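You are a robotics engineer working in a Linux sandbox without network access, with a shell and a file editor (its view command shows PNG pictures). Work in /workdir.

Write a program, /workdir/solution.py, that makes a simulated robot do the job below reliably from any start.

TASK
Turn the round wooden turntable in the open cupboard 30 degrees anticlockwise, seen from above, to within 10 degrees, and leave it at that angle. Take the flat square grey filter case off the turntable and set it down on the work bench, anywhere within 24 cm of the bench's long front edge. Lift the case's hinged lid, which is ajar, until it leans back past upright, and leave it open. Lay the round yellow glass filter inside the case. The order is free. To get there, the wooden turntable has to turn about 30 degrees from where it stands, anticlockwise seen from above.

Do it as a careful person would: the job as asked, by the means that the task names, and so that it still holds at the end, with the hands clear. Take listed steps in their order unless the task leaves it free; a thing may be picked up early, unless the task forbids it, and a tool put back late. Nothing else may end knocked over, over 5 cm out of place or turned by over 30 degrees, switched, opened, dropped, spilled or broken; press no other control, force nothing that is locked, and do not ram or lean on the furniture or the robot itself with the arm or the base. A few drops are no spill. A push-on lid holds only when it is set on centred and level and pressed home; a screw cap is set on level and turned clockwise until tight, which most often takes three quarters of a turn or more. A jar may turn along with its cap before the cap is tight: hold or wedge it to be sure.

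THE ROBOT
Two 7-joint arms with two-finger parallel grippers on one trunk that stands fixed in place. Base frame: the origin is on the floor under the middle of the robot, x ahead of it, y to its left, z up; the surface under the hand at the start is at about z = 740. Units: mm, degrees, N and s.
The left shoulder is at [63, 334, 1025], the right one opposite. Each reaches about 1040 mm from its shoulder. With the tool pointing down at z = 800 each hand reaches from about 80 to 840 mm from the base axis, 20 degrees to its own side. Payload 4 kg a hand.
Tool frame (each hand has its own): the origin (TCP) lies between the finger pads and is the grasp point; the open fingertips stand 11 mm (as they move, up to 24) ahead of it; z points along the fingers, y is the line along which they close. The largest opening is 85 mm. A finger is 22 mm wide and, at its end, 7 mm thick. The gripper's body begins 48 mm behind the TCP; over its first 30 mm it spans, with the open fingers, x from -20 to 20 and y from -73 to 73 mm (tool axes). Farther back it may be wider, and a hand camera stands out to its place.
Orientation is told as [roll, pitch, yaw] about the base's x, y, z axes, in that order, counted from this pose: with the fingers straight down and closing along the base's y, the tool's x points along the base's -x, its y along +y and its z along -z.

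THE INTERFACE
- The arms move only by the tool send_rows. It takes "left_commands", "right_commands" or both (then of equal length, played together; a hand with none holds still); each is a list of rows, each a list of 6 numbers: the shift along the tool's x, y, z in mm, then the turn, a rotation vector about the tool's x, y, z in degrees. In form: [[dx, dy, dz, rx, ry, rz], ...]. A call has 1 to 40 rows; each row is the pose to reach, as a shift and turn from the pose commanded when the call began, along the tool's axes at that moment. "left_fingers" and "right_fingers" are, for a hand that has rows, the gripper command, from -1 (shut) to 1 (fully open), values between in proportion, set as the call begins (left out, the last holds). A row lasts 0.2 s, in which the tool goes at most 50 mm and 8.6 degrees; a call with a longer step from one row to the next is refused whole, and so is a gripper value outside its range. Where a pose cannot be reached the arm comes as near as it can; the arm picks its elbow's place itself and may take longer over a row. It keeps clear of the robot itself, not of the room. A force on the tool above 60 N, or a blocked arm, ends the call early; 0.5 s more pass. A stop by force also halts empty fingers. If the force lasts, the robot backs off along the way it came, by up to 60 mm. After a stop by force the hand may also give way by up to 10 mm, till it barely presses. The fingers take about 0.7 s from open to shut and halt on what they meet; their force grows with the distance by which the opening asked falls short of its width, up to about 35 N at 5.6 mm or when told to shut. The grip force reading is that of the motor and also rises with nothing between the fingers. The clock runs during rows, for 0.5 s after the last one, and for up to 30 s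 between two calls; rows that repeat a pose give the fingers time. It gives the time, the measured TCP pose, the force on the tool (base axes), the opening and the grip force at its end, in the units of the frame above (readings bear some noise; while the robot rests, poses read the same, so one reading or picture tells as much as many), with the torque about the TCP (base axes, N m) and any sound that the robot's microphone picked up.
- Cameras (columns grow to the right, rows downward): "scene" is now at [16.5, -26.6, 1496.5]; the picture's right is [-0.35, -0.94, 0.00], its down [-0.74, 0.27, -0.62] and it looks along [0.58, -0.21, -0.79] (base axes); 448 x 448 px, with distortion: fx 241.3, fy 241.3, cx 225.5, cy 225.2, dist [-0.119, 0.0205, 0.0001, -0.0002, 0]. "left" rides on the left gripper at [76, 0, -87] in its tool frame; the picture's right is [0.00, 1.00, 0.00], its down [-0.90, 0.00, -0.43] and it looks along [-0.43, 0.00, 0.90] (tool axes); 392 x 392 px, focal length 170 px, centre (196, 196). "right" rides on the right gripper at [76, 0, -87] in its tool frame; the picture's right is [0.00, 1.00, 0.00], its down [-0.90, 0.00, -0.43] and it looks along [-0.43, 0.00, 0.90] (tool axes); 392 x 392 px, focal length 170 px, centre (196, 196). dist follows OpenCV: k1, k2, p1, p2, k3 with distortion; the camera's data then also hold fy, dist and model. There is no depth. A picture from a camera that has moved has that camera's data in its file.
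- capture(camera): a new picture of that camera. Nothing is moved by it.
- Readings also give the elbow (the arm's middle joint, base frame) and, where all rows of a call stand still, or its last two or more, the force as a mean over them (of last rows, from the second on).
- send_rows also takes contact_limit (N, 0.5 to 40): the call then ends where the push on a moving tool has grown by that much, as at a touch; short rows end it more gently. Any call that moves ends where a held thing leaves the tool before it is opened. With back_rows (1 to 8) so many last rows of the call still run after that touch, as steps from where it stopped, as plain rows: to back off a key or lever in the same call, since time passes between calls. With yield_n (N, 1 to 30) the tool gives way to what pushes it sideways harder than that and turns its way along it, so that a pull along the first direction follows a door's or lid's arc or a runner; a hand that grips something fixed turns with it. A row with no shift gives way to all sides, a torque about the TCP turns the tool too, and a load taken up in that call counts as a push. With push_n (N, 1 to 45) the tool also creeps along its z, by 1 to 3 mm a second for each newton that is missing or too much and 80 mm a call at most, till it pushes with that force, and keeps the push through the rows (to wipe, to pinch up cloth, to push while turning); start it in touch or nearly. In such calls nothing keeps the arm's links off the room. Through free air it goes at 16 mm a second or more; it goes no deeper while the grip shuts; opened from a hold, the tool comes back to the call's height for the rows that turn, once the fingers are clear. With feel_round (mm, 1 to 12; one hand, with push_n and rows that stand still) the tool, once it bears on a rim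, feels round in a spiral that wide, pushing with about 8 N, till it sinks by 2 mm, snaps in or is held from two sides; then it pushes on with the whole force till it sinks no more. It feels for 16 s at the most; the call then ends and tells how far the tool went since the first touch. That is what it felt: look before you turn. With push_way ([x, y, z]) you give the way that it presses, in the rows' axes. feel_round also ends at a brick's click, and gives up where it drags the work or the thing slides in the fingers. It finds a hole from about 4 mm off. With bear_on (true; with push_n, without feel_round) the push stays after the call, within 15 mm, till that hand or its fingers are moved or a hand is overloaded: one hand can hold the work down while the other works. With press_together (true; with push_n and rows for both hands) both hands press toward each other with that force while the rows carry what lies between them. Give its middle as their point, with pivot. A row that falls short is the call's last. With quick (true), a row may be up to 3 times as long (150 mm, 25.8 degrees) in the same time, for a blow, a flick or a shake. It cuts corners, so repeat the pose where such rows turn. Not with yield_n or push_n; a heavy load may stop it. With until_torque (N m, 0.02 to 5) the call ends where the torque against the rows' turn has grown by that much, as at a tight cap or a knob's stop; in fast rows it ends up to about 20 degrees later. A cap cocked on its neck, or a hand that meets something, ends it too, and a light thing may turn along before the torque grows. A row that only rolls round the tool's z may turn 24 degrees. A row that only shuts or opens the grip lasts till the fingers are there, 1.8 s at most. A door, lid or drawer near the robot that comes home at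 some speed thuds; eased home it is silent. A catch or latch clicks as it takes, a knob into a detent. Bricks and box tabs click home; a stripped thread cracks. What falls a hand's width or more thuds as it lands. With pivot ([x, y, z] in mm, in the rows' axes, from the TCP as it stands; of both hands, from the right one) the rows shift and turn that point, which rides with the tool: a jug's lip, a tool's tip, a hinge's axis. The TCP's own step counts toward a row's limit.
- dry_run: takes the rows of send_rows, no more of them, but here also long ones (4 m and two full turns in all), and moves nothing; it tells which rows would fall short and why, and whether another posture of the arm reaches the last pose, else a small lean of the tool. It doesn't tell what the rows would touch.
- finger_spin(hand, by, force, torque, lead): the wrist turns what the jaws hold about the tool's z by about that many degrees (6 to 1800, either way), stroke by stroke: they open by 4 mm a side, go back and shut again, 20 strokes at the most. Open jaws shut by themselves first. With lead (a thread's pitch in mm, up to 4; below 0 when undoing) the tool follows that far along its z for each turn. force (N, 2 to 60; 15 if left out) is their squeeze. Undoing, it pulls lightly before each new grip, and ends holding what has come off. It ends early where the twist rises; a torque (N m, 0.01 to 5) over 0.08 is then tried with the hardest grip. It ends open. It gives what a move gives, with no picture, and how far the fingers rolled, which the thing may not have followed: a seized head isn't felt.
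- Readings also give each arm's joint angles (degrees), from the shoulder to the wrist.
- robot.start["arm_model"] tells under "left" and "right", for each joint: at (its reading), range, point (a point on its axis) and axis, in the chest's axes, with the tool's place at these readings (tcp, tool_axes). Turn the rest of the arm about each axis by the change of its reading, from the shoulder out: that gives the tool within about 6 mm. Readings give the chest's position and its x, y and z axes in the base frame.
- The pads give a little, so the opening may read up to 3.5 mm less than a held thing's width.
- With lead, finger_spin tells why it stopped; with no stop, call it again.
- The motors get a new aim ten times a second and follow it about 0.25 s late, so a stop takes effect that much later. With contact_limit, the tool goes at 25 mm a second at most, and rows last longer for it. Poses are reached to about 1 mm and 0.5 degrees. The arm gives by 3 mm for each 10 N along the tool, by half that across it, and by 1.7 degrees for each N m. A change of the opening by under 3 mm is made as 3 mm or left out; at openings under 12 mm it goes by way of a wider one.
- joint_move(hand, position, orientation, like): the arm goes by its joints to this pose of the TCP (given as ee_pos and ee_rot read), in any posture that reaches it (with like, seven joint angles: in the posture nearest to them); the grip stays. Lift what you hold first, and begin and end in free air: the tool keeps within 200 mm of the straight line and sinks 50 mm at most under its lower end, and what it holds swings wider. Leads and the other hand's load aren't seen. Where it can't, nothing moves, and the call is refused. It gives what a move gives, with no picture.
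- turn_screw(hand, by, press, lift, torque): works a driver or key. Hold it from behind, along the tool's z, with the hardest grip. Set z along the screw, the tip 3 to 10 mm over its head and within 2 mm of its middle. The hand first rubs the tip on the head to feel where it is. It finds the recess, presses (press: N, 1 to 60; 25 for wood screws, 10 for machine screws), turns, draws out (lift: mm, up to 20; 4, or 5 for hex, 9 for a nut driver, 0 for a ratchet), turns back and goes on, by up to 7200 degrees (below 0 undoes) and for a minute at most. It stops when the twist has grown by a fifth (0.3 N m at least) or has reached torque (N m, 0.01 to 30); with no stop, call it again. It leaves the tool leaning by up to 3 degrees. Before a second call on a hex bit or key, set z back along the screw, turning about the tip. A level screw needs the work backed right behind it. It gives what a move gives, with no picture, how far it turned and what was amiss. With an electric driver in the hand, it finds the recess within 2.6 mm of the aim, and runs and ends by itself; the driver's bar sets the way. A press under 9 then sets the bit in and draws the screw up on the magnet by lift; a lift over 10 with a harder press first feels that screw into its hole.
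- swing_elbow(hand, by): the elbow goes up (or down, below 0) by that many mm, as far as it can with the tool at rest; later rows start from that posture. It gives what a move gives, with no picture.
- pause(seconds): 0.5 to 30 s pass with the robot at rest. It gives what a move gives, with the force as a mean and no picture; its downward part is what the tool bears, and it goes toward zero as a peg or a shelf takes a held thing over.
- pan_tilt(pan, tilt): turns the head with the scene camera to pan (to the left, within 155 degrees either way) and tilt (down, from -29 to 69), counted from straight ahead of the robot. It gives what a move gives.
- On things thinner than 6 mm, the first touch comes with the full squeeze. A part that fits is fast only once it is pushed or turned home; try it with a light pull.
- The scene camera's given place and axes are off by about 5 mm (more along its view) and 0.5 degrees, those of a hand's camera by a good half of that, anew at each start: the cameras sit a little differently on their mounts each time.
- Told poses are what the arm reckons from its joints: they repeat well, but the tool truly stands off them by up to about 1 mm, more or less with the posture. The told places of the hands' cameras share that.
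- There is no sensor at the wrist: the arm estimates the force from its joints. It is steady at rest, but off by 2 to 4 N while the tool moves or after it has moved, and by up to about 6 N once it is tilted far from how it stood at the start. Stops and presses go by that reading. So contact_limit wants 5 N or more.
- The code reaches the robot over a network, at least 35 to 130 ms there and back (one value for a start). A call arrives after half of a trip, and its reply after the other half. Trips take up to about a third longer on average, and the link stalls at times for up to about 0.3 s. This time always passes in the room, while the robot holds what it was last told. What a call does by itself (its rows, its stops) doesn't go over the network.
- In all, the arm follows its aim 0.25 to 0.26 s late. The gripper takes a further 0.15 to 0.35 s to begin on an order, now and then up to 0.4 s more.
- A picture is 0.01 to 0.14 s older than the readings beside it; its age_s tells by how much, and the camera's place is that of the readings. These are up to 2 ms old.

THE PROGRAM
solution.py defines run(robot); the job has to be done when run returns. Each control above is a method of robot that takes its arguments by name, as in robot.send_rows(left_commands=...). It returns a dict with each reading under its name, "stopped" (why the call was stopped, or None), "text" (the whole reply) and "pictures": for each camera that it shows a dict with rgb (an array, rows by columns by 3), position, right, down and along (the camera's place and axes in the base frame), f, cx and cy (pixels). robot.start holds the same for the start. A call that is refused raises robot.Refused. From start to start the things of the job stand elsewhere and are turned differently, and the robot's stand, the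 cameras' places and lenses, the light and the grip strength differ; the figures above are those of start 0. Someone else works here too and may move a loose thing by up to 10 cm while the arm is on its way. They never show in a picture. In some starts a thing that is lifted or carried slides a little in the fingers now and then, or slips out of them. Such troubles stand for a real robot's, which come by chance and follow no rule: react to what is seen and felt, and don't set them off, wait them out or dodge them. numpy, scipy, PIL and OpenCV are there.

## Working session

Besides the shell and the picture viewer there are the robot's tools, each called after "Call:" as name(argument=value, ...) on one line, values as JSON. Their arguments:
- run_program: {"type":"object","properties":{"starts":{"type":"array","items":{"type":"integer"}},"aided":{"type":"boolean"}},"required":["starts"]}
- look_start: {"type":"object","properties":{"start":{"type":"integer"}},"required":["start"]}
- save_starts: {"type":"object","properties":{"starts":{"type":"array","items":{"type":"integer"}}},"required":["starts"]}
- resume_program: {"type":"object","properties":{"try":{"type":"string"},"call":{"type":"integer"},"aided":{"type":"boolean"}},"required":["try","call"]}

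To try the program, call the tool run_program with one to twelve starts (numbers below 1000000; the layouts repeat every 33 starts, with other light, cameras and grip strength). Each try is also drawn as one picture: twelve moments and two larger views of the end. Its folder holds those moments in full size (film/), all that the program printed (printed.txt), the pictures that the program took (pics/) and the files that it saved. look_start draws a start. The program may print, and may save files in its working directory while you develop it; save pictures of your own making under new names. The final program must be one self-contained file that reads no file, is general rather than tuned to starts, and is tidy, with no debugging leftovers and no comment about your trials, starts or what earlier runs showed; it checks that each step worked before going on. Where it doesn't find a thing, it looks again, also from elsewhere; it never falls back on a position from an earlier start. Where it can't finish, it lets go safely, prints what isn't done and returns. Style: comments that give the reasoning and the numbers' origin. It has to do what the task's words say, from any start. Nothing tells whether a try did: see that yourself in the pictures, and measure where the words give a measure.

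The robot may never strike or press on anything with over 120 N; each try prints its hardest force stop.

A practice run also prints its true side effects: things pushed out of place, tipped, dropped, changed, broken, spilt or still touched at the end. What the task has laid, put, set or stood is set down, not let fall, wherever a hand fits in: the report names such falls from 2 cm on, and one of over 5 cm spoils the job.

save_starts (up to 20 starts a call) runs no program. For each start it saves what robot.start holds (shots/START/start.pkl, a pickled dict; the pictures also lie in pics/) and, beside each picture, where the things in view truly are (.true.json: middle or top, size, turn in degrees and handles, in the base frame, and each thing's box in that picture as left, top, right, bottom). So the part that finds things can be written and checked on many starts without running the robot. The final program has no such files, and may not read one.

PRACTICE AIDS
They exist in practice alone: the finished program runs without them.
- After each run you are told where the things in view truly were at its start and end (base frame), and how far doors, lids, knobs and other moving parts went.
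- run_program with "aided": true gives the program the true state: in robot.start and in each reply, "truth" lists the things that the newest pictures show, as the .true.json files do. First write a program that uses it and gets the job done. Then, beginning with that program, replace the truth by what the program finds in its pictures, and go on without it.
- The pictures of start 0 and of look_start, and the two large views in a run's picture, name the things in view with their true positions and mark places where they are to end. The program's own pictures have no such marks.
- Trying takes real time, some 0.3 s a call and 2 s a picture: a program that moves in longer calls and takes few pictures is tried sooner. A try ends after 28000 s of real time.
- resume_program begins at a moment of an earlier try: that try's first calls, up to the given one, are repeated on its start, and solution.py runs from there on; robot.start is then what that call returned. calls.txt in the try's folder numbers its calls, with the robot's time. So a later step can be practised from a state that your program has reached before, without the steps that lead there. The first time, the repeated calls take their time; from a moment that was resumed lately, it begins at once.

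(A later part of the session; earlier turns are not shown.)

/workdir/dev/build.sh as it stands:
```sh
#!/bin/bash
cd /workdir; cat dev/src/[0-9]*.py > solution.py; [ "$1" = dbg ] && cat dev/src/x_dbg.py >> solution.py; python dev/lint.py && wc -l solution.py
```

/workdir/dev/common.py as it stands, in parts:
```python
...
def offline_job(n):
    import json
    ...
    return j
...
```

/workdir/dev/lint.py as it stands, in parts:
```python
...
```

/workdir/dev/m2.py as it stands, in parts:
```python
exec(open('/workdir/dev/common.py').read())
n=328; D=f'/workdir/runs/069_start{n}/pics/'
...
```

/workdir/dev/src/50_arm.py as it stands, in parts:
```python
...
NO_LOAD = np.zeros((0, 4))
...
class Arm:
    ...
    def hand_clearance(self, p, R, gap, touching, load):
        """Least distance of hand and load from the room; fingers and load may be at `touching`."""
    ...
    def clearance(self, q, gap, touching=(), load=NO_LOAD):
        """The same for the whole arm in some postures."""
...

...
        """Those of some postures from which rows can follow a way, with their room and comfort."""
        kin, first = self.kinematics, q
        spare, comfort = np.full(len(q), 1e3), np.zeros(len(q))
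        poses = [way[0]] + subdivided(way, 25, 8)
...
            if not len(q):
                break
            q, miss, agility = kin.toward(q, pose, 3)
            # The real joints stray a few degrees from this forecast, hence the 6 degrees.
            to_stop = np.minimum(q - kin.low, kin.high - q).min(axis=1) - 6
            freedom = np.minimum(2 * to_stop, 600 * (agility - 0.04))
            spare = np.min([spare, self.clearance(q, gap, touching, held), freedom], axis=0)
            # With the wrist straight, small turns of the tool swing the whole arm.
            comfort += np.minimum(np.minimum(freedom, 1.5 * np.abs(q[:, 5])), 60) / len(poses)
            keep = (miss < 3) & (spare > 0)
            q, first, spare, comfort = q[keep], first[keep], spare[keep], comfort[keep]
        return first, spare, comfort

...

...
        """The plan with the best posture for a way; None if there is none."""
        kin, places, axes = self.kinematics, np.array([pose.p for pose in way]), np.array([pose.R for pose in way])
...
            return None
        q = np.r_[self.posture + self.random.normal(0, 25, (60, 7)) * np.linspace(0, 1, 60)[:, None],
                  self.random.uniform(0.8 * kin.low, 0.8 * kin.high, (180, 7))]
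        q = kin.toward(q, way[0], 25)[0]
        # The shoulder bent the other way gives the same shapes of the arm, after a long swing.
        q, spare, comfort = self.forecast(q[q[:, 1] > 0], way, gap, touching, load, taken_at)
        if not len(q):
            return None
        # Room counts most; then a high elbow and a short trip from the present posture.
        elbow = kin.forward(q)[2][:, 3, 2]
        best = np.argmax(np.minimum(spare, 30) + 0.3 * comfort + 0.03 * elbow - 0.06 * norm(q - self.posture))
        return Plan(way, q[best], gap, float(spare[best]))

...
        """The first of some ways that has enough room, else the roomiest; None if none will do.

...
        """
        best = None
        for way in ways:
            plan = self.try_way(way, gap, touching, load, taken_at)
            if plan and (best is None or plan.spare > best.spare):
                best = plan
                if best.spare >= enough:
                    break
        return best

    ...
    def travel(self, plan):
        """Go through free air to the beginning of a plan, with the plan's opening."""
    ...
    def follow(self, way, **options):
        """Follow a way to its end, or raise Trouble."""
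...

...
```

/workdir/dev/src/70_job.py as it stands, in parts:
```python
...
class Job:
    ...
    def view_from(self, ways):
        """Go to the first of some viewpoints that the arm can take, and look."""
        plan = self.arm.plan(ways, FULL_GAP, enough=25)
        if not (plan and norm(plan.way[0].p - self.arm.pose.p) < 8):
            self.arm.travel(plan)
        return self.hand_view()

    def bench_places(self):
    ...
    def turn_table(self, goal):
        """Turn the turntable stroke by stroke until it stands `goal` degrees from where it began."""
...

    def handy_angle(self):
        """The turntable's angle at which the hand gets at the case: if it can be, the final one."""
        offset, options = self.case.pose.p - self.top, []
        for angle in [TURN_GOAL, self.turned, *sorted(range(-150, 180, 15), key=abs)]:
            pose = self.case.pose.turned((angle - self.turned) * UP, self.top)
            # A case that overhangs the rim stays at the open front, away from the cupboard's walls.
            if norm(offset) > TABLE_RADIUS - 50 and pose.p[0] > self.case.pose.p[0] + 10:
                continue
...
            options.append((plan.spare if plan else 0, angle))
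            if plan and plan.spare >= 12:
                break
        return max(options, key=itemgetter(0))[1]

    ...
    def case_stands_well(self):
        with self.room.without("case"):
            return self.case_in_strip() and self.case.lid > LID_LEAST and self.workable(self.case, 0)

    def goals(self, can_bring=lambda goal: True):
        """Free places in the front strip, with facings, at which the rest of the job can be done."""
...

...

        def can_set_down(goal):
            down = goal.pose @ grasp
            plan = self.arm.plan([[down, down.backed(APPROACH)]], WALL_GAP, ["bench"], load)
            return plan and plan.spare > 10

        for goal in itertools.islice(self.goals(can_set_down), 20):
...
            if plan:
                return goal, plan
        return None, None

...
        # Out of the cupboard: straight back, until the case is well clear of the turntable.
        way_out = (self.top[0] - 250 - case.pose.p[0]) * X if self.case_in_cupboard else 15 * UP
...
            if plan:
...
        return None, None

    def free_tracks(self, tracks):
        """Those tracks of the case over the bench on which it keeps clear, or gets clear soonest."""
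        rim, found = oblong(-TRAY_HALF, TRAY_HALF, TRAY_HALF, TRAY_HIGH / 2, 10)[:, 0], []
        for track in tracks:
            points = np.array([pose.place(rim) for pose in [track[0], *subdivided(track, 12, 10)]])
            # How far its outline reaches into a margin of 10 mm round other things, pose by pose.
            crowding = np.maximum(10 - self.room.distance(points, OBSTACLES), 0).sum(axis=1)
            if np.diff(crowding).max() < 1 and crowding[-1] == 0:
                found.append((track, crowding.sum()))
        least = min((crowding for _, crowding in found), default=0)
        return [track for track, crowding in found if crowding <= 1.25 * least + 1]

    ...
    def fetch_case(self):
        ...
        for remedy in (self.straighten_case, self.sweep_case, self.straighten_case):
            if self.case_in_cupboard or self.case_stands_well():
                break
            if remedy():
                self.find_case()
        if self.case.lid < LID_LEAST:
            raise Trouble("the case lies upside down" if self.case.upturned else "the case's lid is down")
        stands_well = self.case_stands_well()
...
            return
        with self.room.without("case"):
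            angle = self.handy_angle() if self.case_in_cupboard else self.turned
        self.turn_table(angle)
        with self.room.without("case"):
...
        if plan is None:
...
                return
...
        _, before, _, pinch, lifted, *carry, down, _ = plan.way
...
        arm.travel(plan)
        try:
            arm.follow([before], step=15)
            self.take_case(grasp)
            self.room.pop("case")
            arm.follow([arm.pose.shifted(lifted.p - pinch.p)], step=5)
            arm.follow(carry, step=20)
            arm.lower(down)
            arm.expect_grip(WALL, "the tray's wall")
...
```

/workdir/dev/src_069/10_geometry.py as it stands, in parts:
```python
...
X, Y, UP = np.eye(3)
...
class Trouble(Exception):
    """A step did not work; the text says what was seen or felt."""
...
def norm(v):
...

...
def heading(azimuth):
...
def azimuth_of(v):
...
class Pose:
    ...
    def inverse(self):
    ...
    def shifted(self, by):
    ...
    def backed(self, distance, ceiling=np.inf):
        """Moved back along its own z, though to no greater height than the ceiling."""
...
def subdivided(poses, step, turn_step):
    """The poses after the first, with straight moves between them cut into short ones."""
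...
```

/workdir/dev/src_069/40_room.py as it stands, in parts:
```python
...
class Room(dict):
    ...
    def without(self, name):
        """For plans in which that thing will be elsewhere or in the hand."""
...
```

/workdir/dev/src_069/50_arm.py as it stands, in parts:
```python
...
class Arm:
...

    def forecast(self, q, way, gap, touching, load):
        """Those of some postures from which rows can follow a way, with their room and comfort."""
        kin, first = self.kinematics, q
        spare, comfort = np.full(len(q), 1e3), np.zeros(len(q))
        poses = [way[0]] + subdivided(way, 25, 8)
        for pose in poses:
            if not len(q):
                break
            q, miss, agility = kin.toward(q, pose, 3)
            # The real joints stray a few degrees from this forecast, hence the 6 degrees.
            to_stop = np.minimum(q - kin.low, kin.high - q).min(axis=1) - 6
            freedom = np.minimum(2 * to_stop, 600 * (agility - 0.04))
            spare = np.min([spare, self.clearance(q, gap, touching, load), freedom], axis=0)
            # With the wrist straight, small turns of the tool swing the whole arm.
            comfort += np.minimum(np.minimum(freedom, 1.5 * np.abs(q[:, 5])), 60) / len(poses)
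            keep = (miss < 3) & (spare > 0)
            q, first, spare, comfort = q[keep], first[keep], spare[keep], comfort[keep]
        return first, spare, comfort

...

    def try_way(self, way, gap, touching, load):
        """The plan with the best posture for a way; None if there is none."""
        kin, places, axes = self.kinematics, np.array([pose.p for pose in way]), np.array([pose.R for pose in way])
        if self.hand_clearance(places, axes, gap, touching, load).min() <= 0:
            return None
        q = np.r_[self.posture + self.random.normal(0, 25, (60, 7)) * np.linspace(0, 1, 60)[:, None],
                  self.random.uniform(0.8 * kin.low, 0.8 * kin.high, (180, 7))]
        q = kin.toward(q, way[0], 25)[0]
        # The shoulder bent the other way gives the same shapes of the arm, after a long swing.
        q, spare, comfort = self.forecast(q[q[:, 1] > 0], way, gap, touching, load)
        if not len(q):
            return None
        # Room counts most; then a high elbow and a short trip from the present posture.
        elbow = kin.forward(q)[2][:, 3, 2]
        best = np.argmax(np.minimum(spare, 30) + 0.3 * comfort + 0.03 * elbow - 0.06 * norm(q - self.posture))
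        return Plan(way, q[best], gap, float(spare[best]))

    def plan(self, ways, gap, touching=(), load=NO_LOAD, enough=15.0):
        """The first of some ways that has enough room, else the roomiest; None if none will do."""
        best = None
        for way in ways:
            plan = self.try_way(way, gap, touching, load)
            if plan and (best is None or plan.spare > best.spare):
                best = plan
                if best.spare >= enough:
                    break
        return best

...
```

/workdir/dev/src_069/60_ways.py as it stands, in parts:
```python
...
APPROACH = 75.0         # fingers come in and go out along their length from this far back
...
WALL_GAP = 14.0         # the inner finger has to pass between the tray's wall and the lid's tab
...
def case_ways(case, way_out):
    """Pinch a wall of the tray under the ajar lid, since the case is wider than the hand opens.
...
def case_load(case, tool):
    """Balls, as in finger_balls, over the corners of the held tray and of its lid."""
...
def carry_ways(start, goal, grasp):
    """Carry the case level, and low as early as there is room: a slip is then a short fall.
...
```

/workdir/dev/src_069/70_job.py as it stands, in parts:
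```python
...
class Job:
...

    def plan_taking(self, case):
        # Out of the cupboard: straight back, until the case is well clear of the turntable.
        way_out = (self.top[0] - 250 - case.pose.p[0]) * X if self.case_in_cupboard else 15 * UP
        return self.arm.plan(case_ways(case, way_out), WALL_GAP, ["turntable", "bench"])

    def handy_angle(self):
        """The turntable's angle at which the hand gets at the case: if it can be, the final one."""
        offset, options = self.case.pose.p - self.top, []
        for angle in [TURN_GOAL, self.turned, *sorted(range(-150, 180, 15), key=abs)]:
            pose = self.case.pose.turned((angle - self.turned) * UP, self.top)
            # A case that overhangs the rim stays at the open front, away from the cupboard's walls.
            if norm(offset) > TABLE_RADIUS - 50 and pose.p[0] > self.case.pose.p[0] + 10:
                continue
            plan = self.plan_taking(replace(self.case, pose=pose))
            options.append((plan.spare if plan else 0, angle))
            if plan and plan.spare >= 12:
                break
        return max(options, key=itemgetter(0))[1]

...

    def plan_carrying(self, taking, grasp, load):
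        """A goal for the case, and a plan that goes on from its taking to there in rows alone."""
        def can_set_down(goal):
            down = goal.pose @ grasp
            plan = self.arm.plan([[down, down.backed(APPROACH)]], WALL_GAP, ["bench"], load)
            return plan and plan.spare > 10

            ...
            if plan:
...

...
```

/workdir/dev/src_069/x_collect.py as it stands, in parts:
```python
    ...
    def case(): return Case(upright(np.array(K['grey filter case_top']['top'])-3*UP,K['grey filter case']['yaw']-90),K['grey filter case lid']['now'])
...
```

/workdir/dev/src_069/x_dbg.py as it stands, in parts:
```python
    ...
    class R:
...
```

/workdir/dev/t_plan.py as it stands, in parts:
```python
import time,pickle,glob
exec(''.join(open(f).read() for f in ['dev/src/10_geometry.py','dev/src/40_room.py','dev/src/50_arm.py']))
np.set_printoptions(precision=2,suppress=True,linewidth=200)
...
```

```bash
cd /workdir && grep -n "def subdivided" -A14 dev/src/10_geometry.py && cat > dev/p70.py <<'EOF'
def sub(path,pairs):
    s=open(path).read()
    for a,b in pairs:
        assert s.count(a)==1,(path,a)
        s=s.replace(a,b)
    open(path,'w').write(s)
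sub('dev/src/50_arm.py',[
('''    def forecast(self, q, way, gap, touching, load):
''','''    def forecast(self, q, way, gap, touching, load, taken_at=0):
'''),
('''        poses = [way[0]] + subdivided(way, 25, 8)
        for pose in poses:
''','''        poses = [way[0]] + subdivided(way, 25, 8)
        loads = itertools.chain((NO_LOAD for _ in subdivided(way[:taken_at + 1], 25, 8)), itertools.repeat(load))
        for pose, held in zip(poses, loads):
'''),
('''self.clearance(q, gap, touching, load), freedom]''','''self.clearance(q, gap, touching, held), freedom]'''),
('''    def try_way(self, way, gap, touching, load):
''','''    def try_way(self, way, gap, touching, load, taken_at):
'''),
('''        if self.hand_clearance(places, axes, gap, touching, load).min() <= 0:
''','''        if self.hand_clearance(places, axes, gap, touching, load)[taken_at:].min() <= 0:
'''),
('''self.forecast(q[q[:, 1] > 0], way, gap, touching, load)''','''self.forecast(q[q[:, 1] > 0], way, gap, touching, load, taken_at)'''),
('''    def plan(self, ways, gap, touching=(), load=NO_LOAD, enough=15.0):
        """The first of some ways that has enough room, else the roomiest; None if none will do."""
''','''    def plan(self, ways, gap, touching=(), load=NO_LOAD, enough=15.0, taken_at=0):
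        """The first of some ways that has enough room, else the roomiest; None if none will do.

        The hand is empty up to the pose numbered `taken_at`, and bears the load from there on.
        """
'''),
('''self.try_way(way, gap, touching, load)''','''self.try_way(way, gap, touching, load, taken_at)'''),
])
s=open('dev/src/70_job.py').read()
def between(a,b): return s[s.index(a):s.index(b)]
sub('dev/src/70_job.py',[
(between('    def plan_taking(self, case):','    def handy_angle(self):'),''),
('''            plan = self.plan_taking(replace(self.case, pose=pose))
''','''            _, plan = self.plan_fetching(replace(self.case, pose=pose))
'''),
(between('    def plan_carrying(self, taking, grasp, load):','    def free_tracks(self, tracks):'),
'''    def plan_carrying(self, case, taking):
        """A goal for the case, and a plan that goes on from its taking to there in rows alone; or no plan."""
        grasp, load = case.pose.inverse() @ taking[3], case_load(case, taking[3])

        def can_set_down(goal):
            down = goal.pose @ grasp
            plan = self.arm.plan([[down, down.backed(APPROACH)]], WALL_GAP, ["bench"], load)
            return plan and plan.spare > 10

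        for goal in itertools.islice(self.goals(can_set_down), 20):
            ways = (taking + carry for carry in carry_ways(taking[-1] @ grasp.inverse(), goal.pose, grasp))
            plan = self.arm.plan(ways, WALL_GAP, ["turntable", "bench"], load, enough=10, taken_at=3)
            if plan:
                return goal, plan
        return None, None

    def plan_fetching(self, case):
        """The same for the roomiest grip that leads anywhere; the plan tells the room at the taking."""
        # Out of the cupboard: straight back, until the case is well clear of the turntable.
        way_out = (self.top[0] - 250 - case.pose.p[0]) * X if self.case_in_cupboard else 15 * UP
        takings = (self.arm.plan([way], WALL_GAP, ["turntable", "bench"]) for way in case_ways(case, way_out))
        # From 15 mm on, more room does not count, and the more natural grip goes first.
        for taking in sorted(filter(None, takings), key=lambda taking: -min(taking.spare, 15)):
            goal, plan = self.plan_carrying(case, taking.way)
            if plan:
                return goal, replace(plan, spare=taking.spare)
        return None, None

'''),
(between('''        with self.room.without("case"):
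            if stands_well and not''','''        arm.travel(plan)
        try:
            arm.follow([before], step=15)'''),
'''        if stands_well and not self.fallen:
            return
        with self.room.without("case"):
            angle = self.handy_angle() if self.case_in_cupboard else self.turned
        self.turn_table(angle)
        with self.room.without("case"):
            goal, plan = self.plan_fetching(self.case)
        if plan is None:
            if stands_well:
                return
            raise Trouble("there is no way to take the case and bring it to a free place")
        _, before, _, pinch, lifted, *carry, down, _ = plan.way
        grasp, load = self.case.pose.inverse() @ pinch, case_load(self.case, pinch)
'''),
])
EOF
python dev/p70.py && dev/build.sh && grep -n "plan_taking\|plan_carrying\|plan_fetching" dev/src/*.py; nproc; ls shots | tr '\n' ' '; grep -n "^TABLE_RADIUS\|TURN_SLACK" dev/src/*.py
```

```text
136:def subdivided(poses, step, turn_step):
137-    """The poses after the first, with straight moves between them cut into short ones."""
138-    fine = []
139-    for a, b in zip(poses, poses[1:]):
140-        turn = spin_vector(b.R @ a.R.T)
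141-        count = int(np.ceil(max(norm(b.p - a.p) / step, norm(turn) / turn_step, 1)))
142-        fine += [Pose(a.p + s * (b.p - a.p), spin(s * turn) @ a.R)
143-                 for s in np.arange(1, count + 1) / count]
144-    return fine
145-
146-
147-def arc(pose, axis, about, angle):
148-    """Poses on a circle about an axis; chords of 3 degrees stay within 0.1 mm of it."""
149-    count = int(np.ceil(max(abs(angle) / 3.0, 1)))
150-    return [pose.turned(axis * angle * k / count, about) for k in range(1, count + 1)]
ATTR? get
ATTR? pop
1768 solution.py
dev/src/70_job.py:246:            _, plan = self.plan_fetching(replace(self.case, pose=pose))
dev/src/70_job.py:285:    def plan_carrying(self, case, taking):
dev/src/70_job.py:301:    def plan_fetching(self, case):
dev/src/70_job.py:308:            goal, plan = self.plan_carrying(case, taking.way)
dev/src/70_job.py:441:            goal, plan = self.plan_fetching(self.case)
dev/src/x_dbg.py:31:    for n in ('handy_angle','plan_carrying'): trace(Job,n)
2
0 1 10 11 12 13 14 15 16 17 18 19 2 20 21 22 23 24 25 26 27 28 29 294 3 30 31 32 328 4 5 6 7 8 9 dev/src/10_geometry.py:22:TURN_SLACK = 4.0        # well inside the 10 degrees allowed
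dev/src/10_geometry.py:32:TABLE_RADIUS, TABLE_THICK = 165.0, 20.0
dev/src/70_job.py:208:            if abs(rest) < TURN_SLACK:
```

```bash
cd /workdir && sed -i "s/for n in ('handy_angle','plan_carrying')/for n in ('handy_angle',)/" dev/src/x_dbg.py && cat > dev/m5.py <<'EOF'
import sys
old=sys.argv[1]=='old'
src=open('/workdir/dev/common.py').read()
exec(src.replace('dev/src/','dev/src_069/') if old else src)
rng=np.random.default_rng(5); bad=0; tot=0; other=0; worst=0
def fetch(j):
    if not old: return j.plan_fetching(j.case)[1]
    t=j.plan_taking(j.case)
    if not t: return None
    try: return j.plan_carrying(t.way,j.case.pose.inverse()@t.way[3],case_load(j.case,t.way[3]))[1]
    except Trouble: return None
for n in list(range(33)):
    j=offline_job(n); c0=j.case
    for k in range(3):
        turned=30*(k>0); base=c0.pose.turned(turned*UP,j.top)
        while True:
            pose=base.turned(rng.uniform(-10,10)*UP,base.p).shifted(rng.uniform(30,100)*heading(rng.uniform(0,360)))
            if norm(pose.p-j.top)<125: break
        j.case=replace(c0,pose=pose); j.turned=turned; noise=rng.uniform(-2,2,4); t=time.time(); ok=False; angs=[]
        for a in range(3):
            ang=j.handy_angle(); angs.append(round(ang))
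            if abs(ang-j.turned)>=4:
                ang+=noise[a]; j.case=replace(j.case,pose=j.case.pose.turned((ang-j.turned)*UP,j.top)); j.turned=ang
            if fetch(j): ok=True; break
        tot+=1; bad+=not ok; other+=angs[-1]!=30; worst=max(worst,time.time()-t)
        if not ok or len(angs)>1: print(n,k,(pose.p-j.top).round(),round(azimuth_of(pose.R[:,0])),angs,'ok' if ok else 'FAIL',round(time.time()-t),flush=True)
print('bad',bad,'of',tot,'other angle',other,'worst s',round(worst))
EOF
(OMP_NUM_THREADS=1 python dev/m5.py old > /tmp/m5_old.txt 2>&1 &  OMP_NUM_THREADS=1 python dev/m5.py new > /tmp/m5_new.txt 2>&1; wait); echo OLD; cat /tmp/m5_old.txt; echo NEW; cat /tmp/m5_new.txt
```

```text
OLD
6 2 [-42. 110.   0.] 167 [30, 30, 30] FAIL 38
24 1 [-30.  87.   0.] 157 [30, 30, 30] FAIL 31
32 1 [-74.  84.   0.] -121 [30, 30, 30] FAIL 56
bad 3 of 99 other angle 8 worst s 56
NEW
bad 0 of 99 other angle 8 worst s 93
```

```bash
cd /workdir && dev/build.sh && cp solution.py dev/final_candidate_6.py && rm -rf dev/src_071 && cp -r dev/src dev/src_071 && awk '{ if (length($0)>116) print FILENAME": "FNR": "length($0) }' solution.py
```

```text
ATTR? pop
ATTR? get
1768 solution.py
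```

Call:
run_program(starts=[328])

```text
start 328: the program ran to its end; ended at 221 s after 99 calls; force stops 0; side effects: none; picture: runs/071_start328/film.png
truly, at the start (base frame, mm): wooden turntable middle [960.0, -190.0, 973.0], turned to -0.0 degrees (shut 0.0, open 360.0); grey filter case middle [896.0, -121.0, 990.0], turned -85.0 degrees; bench front strip top [365.0, 0.0, 740.0], turned -90.0 degrees; grey filter case lid middle [901.0, -121.0, 1020.0], turned to 24.6 degrees (shut 0.0, open 125.0); yellow filter middle [405.0, 62.0, 743.0], turned -3.0 degrees; grey filter case top [897.0, -121.0, 986.0], turned -85.0 degrees; wide-angle lens front cap middle [532.0, 68.0, 841.0], turned -70.0 degrees; wide-angle lens focus ring middle [532.0, 68.0, 804.0], turned to 0.0 degrees (shut 0.0, open 120.0)
truly, at the end (base frame, mm): wooden turntable middle [960.0, -190.0, 973.0], turned to 29.5 degrees (shut 0.0, open 360.0); grey filter case middle [394.0, -258.0, 747.0], turned -166.0 degrees; bench front strip top [365.0, 0.0, 740.0], turned -90.0 degrees; grey filter case lid middle [412.0, -328.0, 798.0], turned to 118.1 degrees (shut 0.0, open 125.0); yellow filter middle [394.0, -258.0, 747.0], turned 92.0 degrees; grey filter case top [394.0, -258.0, 743.0], turned -166.0 degrees; ultra-wide lens front cap middle [530.0, -70.0, 799.0], turned -115.0 degrees; ultra-wide lens focus ring middle [530.0, -70.0, 787.0], turned to 0.0 degrees (shut 0.0, open 120.0); ultra-wide lens middle [530.0, -70.0, 771.0], turned -115.0 degrees; ultra-wide lens aperture ring middle [530.0, -70.0, 760.0], turned to 0.0 degrees (shut 0.0, open 51.0); right cupboard door middle [696.0, -455.0, 990.0], turned to 128.0 degrees (shut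 0.0, open 128.0); wide-angle lens front cap middle [532.0, 68.0, 841.0], turned -70.0 degrees; reportage lens front cap middle [622.0, 0.0, 829.0], turned -82.0 degrees; wide-angle lens focus ring middle [532.0, 68.0, 804.0], turned to 0.0 degrees (shut 0.0, open 120.0); reportage lens focus ring middle [622.0, 0.0, 799.0], turned to 0.0 degrees (shut 0.0, open 120.0); wide-angle lens middle [532.0, 68.0, 792.0], turned -70.0 degrees
truly, parts that move: wooden turntable turns from 0 (shut) to 360 (open) degrees: -0 at the start, -0 to 29.5 on the way, 29.5 at the end; grey filter case lid turns from 0 (shut) to 125 (open) degrees: 24.6 at the start, 24.2 to 118.1 on the way, 118.1 at the end; wide-angle lens focus ring turns from 0 (shut) to 120 (open) degrees: 0 at the start, 0 to 0 on the way, 0 at the end; right cupboard door turns from 0 (shut) to 128 (open) degrees: 128 at the start, 128 to 128 on the way, 128 at the end; cupboard wing latch turns from 0 (shut) to 90 (open) degrees: 90 at the start, 90 to 90 on the way, 90 at the end; telephoto lens aperture ring turns from 0 (shut) to 51 (open) degrees: 0 at the start, 0 to 0 on the way, 0 at the end; portrait lens focus ring turns from 0 (shut) to 120 (open) degrees: 0 at the start, 0 to 0 on the way, 0 at the end; ultra-wide lens focus ring turns from 0 (shut) to 120 (open) degrees: 0 at the start, 0 to 0 on the way, 0 at the end
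Done: turntable at 30 degrees, lid at 119 degrees.
```

Call:
run_program(starts=[330,331,332,333,334,335,336,337,338,339,340,341])

```text
start 330: the program ran to its end; ended at 354 s after 159 calls; force stops 0; side effects: none; picture: runs/072_start330/film.png
truly, at the start (base frame, mm): wooden turntable middle [910.0, -190.0, 973.0], turned to -0.0 degrees (shut 0.0, open 360.0); grey filter case middle [834.0, -84.0, 990.0], turned -135.0 degrees; bench front strip top [315.0, 0.0, 740.0], turned -90.0 degrees; grey filter case lid middle [838.0, -88.0, 1020.0], turned to 24.6 degrees (shut 0.0, open 125.0); yellow filter middle [250.0, 65.0, 743.0], turned 54.0 degrees; grey filter case top [835.0, -85.0, 986.0], turned -135.0 degrees; wide-angle lens front cap middle [482.0, 68.0, 841.0], turned -70.0 degrees; cupboard wing latch middle [540.0, -545.0, 1172.0], turned to 90.0 degrees (shut 0.0, open 90.0); wide-angle lens focus ring middle [482.0, 68.0, 804.0], turned to 0.0 degrees (shut 0.0, open 120.0); wide-angle lens middle [482.0, 68.0, 792.0], turned -70.0 degrees; reportage lens front cap middle [572.0, 0.0, 829.0], turned -82.0 degrees
truly, at the end (base frame, mm): wooden turntable middle [910.0, -190.0, 973.0], turned to 28.8 degrees (shut 0.0, open 360.0); grey filter case middle [356.0, -258.0, 747.0], turned 179.0 degrees; bench front strip top [315.0, 0.0, 740.0], turned -90.0 degrees; grey filter case lid middle [355.0, -331.0, 798.0], turned to 118.2 degrees (shut 0.0, open 125.0); yellow filter middle [356.0, -259.0, 747.0], turned 55.0 degrees; grey filter case top [356.0, -258.0, 743.0], turned 179.0 degrees; ultra-wide lens front cap middle [480.0, -70.0, 799.0], turned -115.0 degrees; ultra-wide lens focus ring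 middle [480.0, -70.0, 787.0], turned to 0.0 degrees (shut 0.0, open 120.0); ultra-wide lens middle [480.0, -70.0, 771.0], turned -115.0 degrees; ultra-wide lens aperture ring middle [480.0, -70.0, 760.0], turned to 0.0 degrees (shut 0.0, open 51.0); right cupboard door middle [646.0, -455.0, 990.0], turned to 128.0 degrees (shut 0.0, open 128.0); wide-angle lens front cap middle [482.0, 68.0, 841.0], turned -70.0 degrees; reportage lens front cap middle [572.0, 0.0, 829.0], turned -82.0 degrees; wide-angle lens focus ring middle [482.0, 68.0, 804.0], turned to 0.0 degrees (shut 0.0, open 120.0); reportage lens focus ring middle [572.0, 0.0, 799.0], turned to 0.0 degrees (shut 0.0, open 120.0); wide-angle lens middle [482.0, 68.0, 792.0], turned -70.0 degrees
truly, parts that move: wooden turntable turns from 0 (shut) to 360 (open) degrees: -0 at the start, -0 to 28.8 on the way, 28.8 at the end; grey filter case lid turns from 0 (shut) to 125 (open) degrees: 24.6 at the start, 24.6 to 118.3 on the way, 118.2 at the end; cupboard wing latch turns from 0 (shut) to 90 (open) degrees: 90 at the start, 90 to 90 on the way, 90 at the end; wide-angle lens focus ring turns from 0 (shut) to 120 (open) degrees: 0 at the start, 0 to 0 on the way, 0 at the end; right cupboard door turns from 0 (shut) to 128 (open) degrees: 128 at the start, 128 to 128 on the way, 128 at the end; telephoto lens aperture ring turns from 0 (shut) to 51 (open) degrees: 0 at the start, 0 to 0 on the way, 0 at the end; telephoto lens focus ring turns from 0 (shut) to 120 (open) degrees: 0 at the start, 0 to 0 on the way, 0 at the end; portrait lens focus ring turns from 0 (shut) to 120 (open) degrees: 0 at the start, 0 to 0 on the way, 0 at the end
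setting the case on the bench: stopped in row 40 (right hand): the held thing left the tool; the commanded pose is now the measured one
setting the case on the bench: the case is no longer where it was
Done: turntable at 29 degrees, lid at 122 degrees.

start 331: the program ran to its end; ended at 254 s after 113 calls; force stops 0; side effects: none; picture: runs/072_start331/film.png
truly, at the start (base frame, mm): wooden turntable middle [960.0, -240.0, 973.0], turned to -0.0 degrees (shut 0.0, open 360.0); grey filter case middle [884.0, -135.0, 990.0], turned -135.0 degrees; bench front strip top [365.0, -50.0, 740.0], turned -90.0 degrees; grey filter case lid middle [888.0, -138.0, 1020.0], turned to 24.6 degrees (shut 0.0, open 125.0); yellow filter middle [300.0, 59.0, 743.0], turned -58.0 degrees; grey filter case top [885.0, -135.0, 986.0], turned -135.0 degrees; wide-angle lens front cap middle [532.0, 18.0, 841.0], turned -70.0 degrees; wide-angle lens focus ring middle [532.0, 18.0, 804.0], turned to 0.0 degrees (shut 0.0, open 120.0)
truly, at the end (base frame, mm): wooden turntable middle [960.0, -240.0, 973.0], turned to 29.4 degrees (shut 0.0, open 360.0); grey filter case middle [406.0, -258.0, 747.0], turned -180.0 degrees; bench front strip top [365.0, -50.0, 740.0], turned -90.0 degrees; grey filter case lid middle [406.0, -331.0, 798.0], turned to 117.7 degrees (shut 0.0, open 125.0); yellow filter middle [405.0, -261.0, 747.0], turned -58.0 degrees; grey filter case top [406.0, -259.0, 743.0], turned -180.0 degrees; ultra-wide lens front cap middle [530.0, -120.0, 799.0], turned -115.0 degrees; ultra-wide lens focus ring middle [530.0, -120.0, 787.0], turned to 0.0 degrees (shut 0.0, open 120.0); ultra-wide lens middle [530.0, -120.0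, 771.0], turned -115.0 degrees; ultra-wide lens aperture ring middle [530.0, -120.0, 760.0], turned to 0.0 degrees (shut 0.0, open 51.0); wide-angle lens front cap middle [532.0, 18.0, 841.0], turned -70.0 degrees; reportage lens front cap middle [622.0, -50.0, 829.0], turned -82.0 degrees; wide-angle lens focus ring middle [532.0, 18.0, 804.0], turned to 0.0 degrees (shut 0.0, open 120.0); wide-angle lens middle [532.0, 18.0, 792.0], turned -70.0 degrees; reportage lens focus ring middle [622.0, -50.0, 799.0], turned to 0.0 degrees (shut 0.0, open 120.0); reportage lens middle [622.0, -50.0, 786.0], turned -82.0 degrees
truly, parts that move: wooden turntable turns from 0 (shut) to 360 (open) degrees: -0 at the start, -0.1 to 29.4 on the way, 29.4 at the end; grey filter case lid turns from 0 (shut) to 125 (open) degrees: 24.6 at the start, 24.2 to 117.8 on the way, 117.7 at the end; wide-angle lens focus ring turns from 0 (shut) to 120 (open) degrees: 0 at the start, 0 to 0 on the way, 0 at the end; cupboard wing latch turns from 0 (shut) to 90 (open) degrees: 90 at the start, 90 to 90 on the way, 90 at the end; right cupboard door turns from 0 (shut) to 128 (open) degrees: 128 at the start, 128 to 128 on the way, 128 at the end; telephoto lens aperture ring turns from 0 (shut) to 51 (open) degrees: 0 at the start, 0 to 0 on the way, 0 at the end; ultra-wide lens focus ring turns from 0 (shut) to 120 (open) degrees: 0 at the start, 0 to 0 on the way, 0 at the end; portrait lens focus ring turns from 0 (shut) to 120 (open) degrees: 0 at the start, 0 to 0 on the way, 0 at the end
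Done: turntable at 30 degrees, lid at 122 degrees.

start 332: the program ran to its end; ended at 289 s after 139 calls; force stops 0; side effects: none; picture: runs/072_start332/film.png
truly, at the start (base frame, mm): wooden turntable middle [910.0, -140.0, 973.0], turned to -0.0 degrees (shut 0.0, open 360.0); grey filter case middle [834.0, -35.0, 990.0], turned -135.0 degrees; bench front strip top [315.0, 50.0, 740.0], turned -90.0 degrees; grey filter case lid middle [838.0, -38.0, 1020.0], turned to 24.6 degrees (shut 0.0, open 125.0); yellow filter middle [234.0, 153.0, 743.0], turned 10.0 degrees; grey filter case top [835.0, -35.0, 986.0], turned -135.0 degrees; cupboard wing latch middle [540.0, -495.0, 1172.0], turned to 90.0 degrees (shut 0.0, open 90.0); wide-angle lens front cap middle [482.0, 118.0, 841.0], turned -70.0 degrees; right cupboard door middle [646.0, -405.0, 990.0], turned to 128.0 degrees (shut 0.0, open 128.0)
truly, at the end (base frame, mm): wooden turntable middle [910.0, -140.0, 973.0], turned to 29.7 degrees (shut 0.0, open 360.0); grey filter case middle [354.0, -260.0, 747.0], turned -180.0 degrees; bench front strip top [315.0, 50.0, 740.0], turned -90.0 degrees; grey filter case lid middle [354.0, -333.0, 798.0], turned to 118.2 degrees (shut 0.0, open 125.0); yellow filter middle [354.0, -262.0, 747.0], turned 15.0 degrees; grey filter case top [354.0, -261.0, 743.0], turned -180.0 degrees; ultra-wide lens front cap middle [480.0, -20.0, 799.0], turned -115.0 degrees; right cupboard door middle [646.0, -405.0, 990.0], turned to 128.0 degrees (shut 0.0, open 128.0); ultra-wide lens focus ring middle [480.0, -20.0, 787.0], turned to 0.0 degrees (shut 0.0, open 120.0); ultra-wide lens middle [480.0, -20.0, 771.0], turned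 -115.0 degrees; ultra-wide lens aperture ring middle [480.0, -20.0, 760.0], turned to 0.0 degrees (shut 0.0, open 51.0); reportage lens front cap middle [572.0, 50.0, 829.0], turned -82.0 degrees; camera battery middle [506.0, -541.0, 750.0], turned -70.0 degrees; wide-angle lens front cap middle [482.0, 118.0, 841.0], turned -70.0 degrees
truly, parts that move: wooden turntable turns from 0 (shut) to 360 (open) degrees: -0 at the start, -0 to 29.7 on the way, 29.7 at the end; grey filter case lid turns from 0 (shut) to 125 (open) degrees: 24.6 at the start, 20.1 to 118.5 on the way, 118.2 at the end; cupboard wing latch turns from 0 (shut) to 90 (open) degrees: 90 at the start, 90 to 90 on the way, 90 at the end; right cupboard door turns from 0 (shut) to 128 (open) degrees: 128 at the start, 128 to 128 on the way, 128 at the end; telephoto lens aperture ring turns from 0 (shut) to 51 (open) degrees: 0 at the start, 0 to 0 on the way, 0 at the end; telephoto lens focus ring turns from 0 (shut) to 120 (open) degrees: 0 at the start, 0 to 0 on the way, 0 at the end; ultra-wide lens focus ring turns from 0 (shut) to 120 (open) degrees: 0 at the start, 0 to 0 on the way, 0 at the end; portrait lens focus ring turns from 0 (shut) to 120 (open) degrees: 0 at the start, 0 to 0 on the way, 0 at the end
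setting the case on the bench: stopped in row 18 (right hand): the held thing left the tool; the commanded pose is now the measured one
Done: turntable at 30 degrees, lid at 121 degrees.

start 333: the program ran to its end; ended at 238 s after 110 calls; force stops 0; side effects: none; picture: runs/072_start333/film.png
truly, at the start (base frame, mm): wooden turntable middle [960.0, -190.0, 973.0], turned to -0.0 degrees (shut 0.0, open 360.0); grey filter case middle [884.0, -84.0, 990.0], turned -135.0 degrees; bench front strip top [365.0, 0.0, 740.0], turned -90.0 degrees; grey filter case lid middle [888.0, -88.0, 1020.0], turned to 24.6 degrees (shut 0.0, open 125.0); yellow filter middle [336.0, 115.0, 743.0], turned -27.0 degrees; grey filter case top [885.0, -85.0, 986.0], turned -135.0 degrees; wide-angle lens front cap middle [532.0, 68.0, 841.0], turned -70.0 degrees; cupboard wing latch middle [590.0, -545.0, 1172.0], turned to 90.0 degrees (shut 0.0, open 90.0)
truly, at the end (base frame, mm): wooden turntable middle [960.0, -190.0, 973.0], turned to 29.4 degrees (shut 0.0, open 360.0); grey filter case middle [406.0, -260.0, 747.0], turned -180.0 degrees; bench front strip top [365.0, 0.0, 740.0], turned -90.0 degrees; grey filter case lid middle [406.0, -333.0, 798.0], turned to 118.2 degrees (shut 0.0, open 125.0); yellow filter middle [406.0, -261.0, 747.0], turned -28.0 degrees; grey filter case top [406.0, -260.0, 743.0], turned -180.0 degrees; ultra-wide lens front cap middle [530.0, -70.0, 799.0], turned -115.0 degrees; ultra-wide lens focus ring middle [530.0, -70.0, 787.0], turned to 0.0 degrees (shut 0.0, open 120.0); ultra-wide lens middle [530.0, -70.0, 771.0], turned -115.0 degrees; ultra-wide lens aperture ring middle [530.0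, -70.0, 760.0], turned to 0.0 degrees (shut 0.0, open 51.0); right cupboard door middle [696.0, -455.0, 990.0], turned to 128.0 degrees (shut 0.0, open 128.0); wide-angle lens front cap middle [532.0, 68.0, 841.0], turned -70.0 degrees; reportage lens front cap middle [622.0, 0.0, 829.0], turned -82.0 degrees; wide-angle lens focus ring middle [532.0, 68.0, 804.0], turned to 0.0 degrees (shut 0.0, open 120.0); reportage lens focus ring middle [622.0, 0.0, 799.0], turned to 0.0 degrees (shut 0.0, open 120.0); wide-angle lens middle [532.0, 68.0, 792.0], turned -70.0 degrees
truly, parts that move: wooden turntable turns from 0 (shut) to 360 (open) degrees: -0 at the start, -0 to 29.4 on the way, 29.4 at the end; grey filter case lid turns from 0 (shut) to 125 (open) degrees: 24.6 at the start, 23.9 to 118.3 on the way, 118.2 at the end; cupboard wing latch turns from 0 (shut) to 90 (open) degrees: 90 at the start, 90 to 90 on the way, 90 at the end; right cupboard door turns from 0 (shut) to 128 (open) degrees: 128 at the start, 128 to 128 on the way, 128 at the end; telephoto lens aperture ring turns from 0 (shut) to 51 (open) degrees: 0 at the start, 0 to 0 on the way, 0 at the end; telephoto lens focus ring turns from 0 (shut) to 120 (open) degrees: 0 at the start, 0 to 0 on the way, 0 at the end; portrait lens focus ring turns from 0 (shut) to 120 (open) degrees: 0 at the start, 0 to 0 on the way, 0 at the end; macro lens aperture ring turns from 0 (shut) to 60 (open) degrees: 0 at the start, 0 to 0 on the way, 0 at the end
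Done: turntable at 30 degrees, lid at 120 degrees.

start 334: the program ran to its end; ended at 218 s after 103 calls; force stops 0; side effects: none; picture: runs/072_start334/film.png
truly, at the start (base frame, mm): wooden turntable middle [960.0, -240.0, 973.0], turned to -0.0 degrees (shut 0.0, open 360.0); grey filter case middle [884.0, -135.0, 990.0], turned -135.0 degrees; bench front strip top [365.0, -50.0, 740.0], turned -90.0 degrees; grey filter case lid middle [888.0, -138.0, 1020.0], turned to 24.6 degrees (shut 0.0, open 125.0); yellow filter middle [414.0, 63.0, 743.0], turned -134.0 degrees; grey filter case top [885.0, -135.0, 986.0], turned -135.0 degrees; cupboard wing latch middle [590.0, -595.0, 1172.0], turned to 90.0 degrees (shut 0.0, open 90.0); wide-angle lens front cap middle [532.0, 18.0, 841.0], turned -70.0 degrees; wide-angle lens focus ring middle [532.0, 18.0, 804.0], turned to 0.0 degrees (shut 0.0, open 120.0); wide-angle lens middle [532.0, 18.0, 792.0], turned -70.0 degrees
truly, at the end (base frame, mm): wooden turntable middle [960.0, -240.0, 973.0], turned to 29.1 degrees (shut 0.0, open 360.0); grey filter case middle [406.0, -257.0, 747.0], turned -180.0 degrees; bench front strip top [365.0, -50.0, 740.0], turned -90.0 degrees; grey filter case lid middle [406.0, -330.0, 797.0], turned to 118.6 degrees (shut 0.0, open 125.0); yellow filter middle [407.0, -257.0, 747.0], turned -44.0 degrees; grey filter case top [406.0, -258.0, 743.0], turned -180.0 degrees; ultra-wide lens front cap middle [530.0, -120.0, 799.0], turned -115.0 degrees; ultra-wide lens focus ring middle [530.0, -120.0, 787.0], turned to 0.0 degrees (shut 0.0, open 120.0); ultra-wide lens middle [530.0, -120.0, 771.0], turned -115.0 degrees; ultra-wide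 lens aperture ring middle [530.0, -120.0, 760.0], turned to 0.0 degrees (shut 0.0, open 51.0); wide-angle lens front cap middle [532.0, 18.0, 841.0], turned -70.0 degrees; reportage lens front cap middle [622.0, -50.0, 829.0], turned -82.0 degrees; wide-angle lens focus ring middle [532.0, 18.0, 804.0], turned to 0.0 degrees (shut 0.0, open 120.0); wide-angle lens middle [532.0, 18.0, 792.0], turned -70.0 degrees; reportage lens focus ring middle [622.0, -50.0, 799.0], turned to 0.0 degrees (shut 0.0, open 120.0); reportage lens middle [622.0, -50.0, 786.0], turned -82.0 degrees
truly, parts that move: wooden turntable turns from 0 (shut) to 360 (open) degrees: -0 at the start, -0 to 29.1 on the way, 29.1 at the end; grey filter case lid turns from 0 (shut) to 125 (open) degrees: 24.6 at the start, 23.6 to 118.7 on the way, 118.6 at the end; cupboard wing latch turns from 0 (shut) to 90 (open) degrees: 90 at the start, 90 to 90 on the way, 90 at the end; wide-angle lens focus ring turns from 0 (shut) to 120 (open) degrees: 0 at the start, 0 to 0 on the way, 0 at the end; right cupboard door turns from 0 (shut) to 128 (open) degrees: 128 at the start, 128 to 128 on the way, 128 at the end; ultra-wide lens focus ring turns from 0 (shut) to 120 (open) degrees: 0 at the start, 0 to 0 on the way, 0 at the end; ultra-wide lens aperture ring turns from 0 (shut) to 51 (open) degrees: 0 at the start, 0 to 0 on the way, 0 at the end; reportage lens focus ring turns from 0 (shut) to 120 (open) degrees: 0 at the start, 0 to 0 on the way, 0 at the end
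Done: turntable at 30 degrees, lid at 123 degrees.

start 335: the program ran to its end; ended at 202 s after 92 calls; force stops 0; side effects: none; picture: runs/072_start335/film.png
truly, at the start (base frame, mm): wooden turntable middle [910.0, -190.0, 973.0], turned to -0.0 degrees (shut 0.0, open 360.0); grey filter case middle [834.0, -85.0, 990.0], turned -135.0 degrees; bench front strip top [315.0, 0.0, 740.0], turned -90.0 degrees; grey filter case lid middle [838.0, -88.0, 1020.0], turned to 24.6 degrees (shut 0.0, open 125.0); yellow filter middle [313.0, 110.0, 743.0], turned 78.0 degrees; grey filter case top [835.0, -85.0, 986.0], turned -135.0 degrees; wide-angle lens front cap middle [482.0, 68.0, 841.0], turned -70.0 degrees; wide-angle lens focus ring middle [482.0, 68.0, 804.0], turned to 0.0 degrees (shut 0.0, open 120.0); cupboard wing latch middle [540.0, -545.0, 1172.0], turned to 90.0 degrees (shut 0.0, open 90.0); wide-angle lens middle [482.0, 68.0, 792.0], turned -70.0 degrees; reportage lens front cap middle [572.0, 0.0, 829.0], turned -82.0 degrees; ultra-wide lens front cap middle [480.0, -70.0, 799.0], turned -115.0 degrees
truly, at the end (base frame, mm): wooden turntable middle [910.0, -190.0, 973.0], turned to 29.9 degrees (shut 0.0, open 360.0); grey filter case middle [354.0, -257.0, 747.0], turned 180.0 degrees; bench front strip top [315.0, 0.0, 740.0], turned -90.0 degrees; grey filter case lid middle [354.0, -330.0, 797.0], turned to 118.6 degrees (shut 0.0, open 125.0); yellow filter middle [354.0, -259.0, 747.0], turned 74.0 degrees; grey filter case top [354.0, -257.0, 743.0], turned 180.0 degrees; ultra-wide lens front cap middle [480.0, -70.0, 799.0], turned -115.0 degrees; ultra-wide lens focus ring middle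 [480.0, -70.0, 787.0], turned to 0.0 degrees (shut 0.0, open 120.0); ultra-wide lens middle [480.0, -70.0, 771.0], turned -115.0 degrees; ultra-wide lens aperture ring middle [480.0, -70.0, 760.0], turned to 0.0 degrees (shut 0.0, open 51.0); right cupboard door middle [646.0, -455.0, 990.0], turned to 128.0 degrees (shut 0.0, open 128.0); cupboard wing latch middle [540.0, -545.0, 1172.0], turned to 90.0 degrees (shut 0.0, open 90.0); wide-angle lens front cap middle [482.0, 68.0, 841.0], turned -70.0 degrees; reportage lens front cap middle [572.0, 0.0, 829.0], turned -82.0 degrees; wide-angle lens focus ring middle [482.0, 68.0, 804.0], turned to 0.0 degrees (shut 0.0, open 120.0); reportage lens focus ring middle [572.0, 0.0, 799.0], turned to 0.0 degrees (shut 0.0, open 120.0)
truly, parts that move: wooden turntable turns from 0 (shut) to 360 (open) degrees: -0 at the start, -0 to 29.9 on the way, 29.9 at the end; grey filter case lid turns from 0 (shut) to 125 (open) degrees: 24.6 at the start, 24.4 to 118.6 on the way, 118.6 at the end; wide-angle lens focus ring turns from 0 (shut) to 120 (open) degrees: 0 at the start, 0 to 0 on the way, 0 at the end; cupboard wing latch turns from 0 (shut) to 90 (open) degrees: 90 at the start, 90 to 90 on the way, 90 at the end; right cupboard door turns from 0 (shut) to 128 (open) degrees: 128 at the start, 128 to 128 on the way, 128 at the end; telephoto lens aperture ring turns from 0 (shut) to 51 (open) degrees: 0 at the start, 0 to 0 on the way, 0 at the end; portrait lens focus ring turns from 0 (shut) to 120 (open) degrees: 0 at the start, 0 to 0 on the way, 0 at the end; telephoto lens focus ring turns from 0 (shut) to 120 (open) degrees: 0 at the start, 0 to 0 on the way, 0 at the end
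Done: turntable at 30 degrees, lid at 123 degrees.

start 336: the program ran to its end; ended at 205 s after 92 calls; force stops 0; side effects: none; picture: runs/072_start336/film.png
truly, at the start (base frame, mm): wooden turntable middle [910.0, -190.0, 973.0], turned to -0.0 degrees (shut 0.0, open 360.0); grey filter case middle [834.0, -85.0, 990.0], turned -135.0 degrees; bench front strip top [315.0, 0.0, 740.0], turned -90.0 degrees; grey filter case lid middle [838.0, -88.0, 1020.0], turned to 24.6 degrees (shut 0.0, open 125.0); yellow filter middle [286.0, 96.0, 743.0], turned -161.0 degrees; grey filter case top [835.0, -85.0, 986.0], turned -135.0 degrees; wide-angle lens front cap middle [482.0, 68.0, 841.0], turned -70.0 degrees; wide-angle lens focus ring middle [482.0, 68.0, 804.0], turned to 0.0 degrees (shut 0.0, open 120.0); wide-angle lens middle [482.0, 68.0, 792.0], turned -70.0 degrees; reportage lens front cap middle [572.0, 0.0, 829.0], turned -82.0 degrees; ultra-wide lens front cap middle [480.0, -70.0, 799.0], turned -115.0 degrees; cupboard wing latch middle [540.0, -545.0, 1172.0], turned to 90.0 degrees (shut 0.0, open 90.0)
truly, at the end (base frame, mm): wooden turntable middle [910.0, -190.0, 973.0], turned to 28.9 degrees (shut 0.0, open 360.0); grey filter case middle [357.0, -256.0, 747.0], turned 180.0 degrees; bench front strip top [315.0, 0.0, 740.0], turned -90.0 degrees; grey filter case lid middle [357.0, -329.0, 798.0], turned to 117.9 degrees (shut 0.0, open 125.0); yellow filter middle [357.0, -257.0, 747.0], turned -161.0 degrees; grey filter case top [357.0, -257.0, 743.0], turned 180.0 degrees; ultra-wide lens front cap middle [480.0, -70.0, 799.0], turned -115.0 degrees; ultra-wide lens focus ring middle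 [480.0, -70.0, 787.0], turned to 0.0 degrees (shut 0.0, open 120.0); ultra-wide lens middle [480.0, -70.0, 771.0], turned -115.0 degrees; ultra-wide lens aperture ring middle [480.0, -70.0, 760.0], turned to 0.0 degrees (shut 0.0, open 51.0); right cupboard door middle [646.0, -455.0, 990.0], turned to 128.0 degrees (shut 0.0, open 128.0); wide-angle lens front cap middle [482.0, 68.0, 841.0], turned -70.0 degrees; reportage lens front cap middle [572.0, 0.0, 829.0], turned -82.0 degrees; wide-angle lens focus ring middle [482.0, 68.0, 804.0], turned to 0.0 degrees (shut 0.0, open 120.0); reportage lens focus ring middle [572.0, 0.0, 799.0], turned to 0.0 degrees (shut 0.0, open 120.0); wide-angle lens middle [482.0, 68.0, 792.0], turned -70.0 degrees
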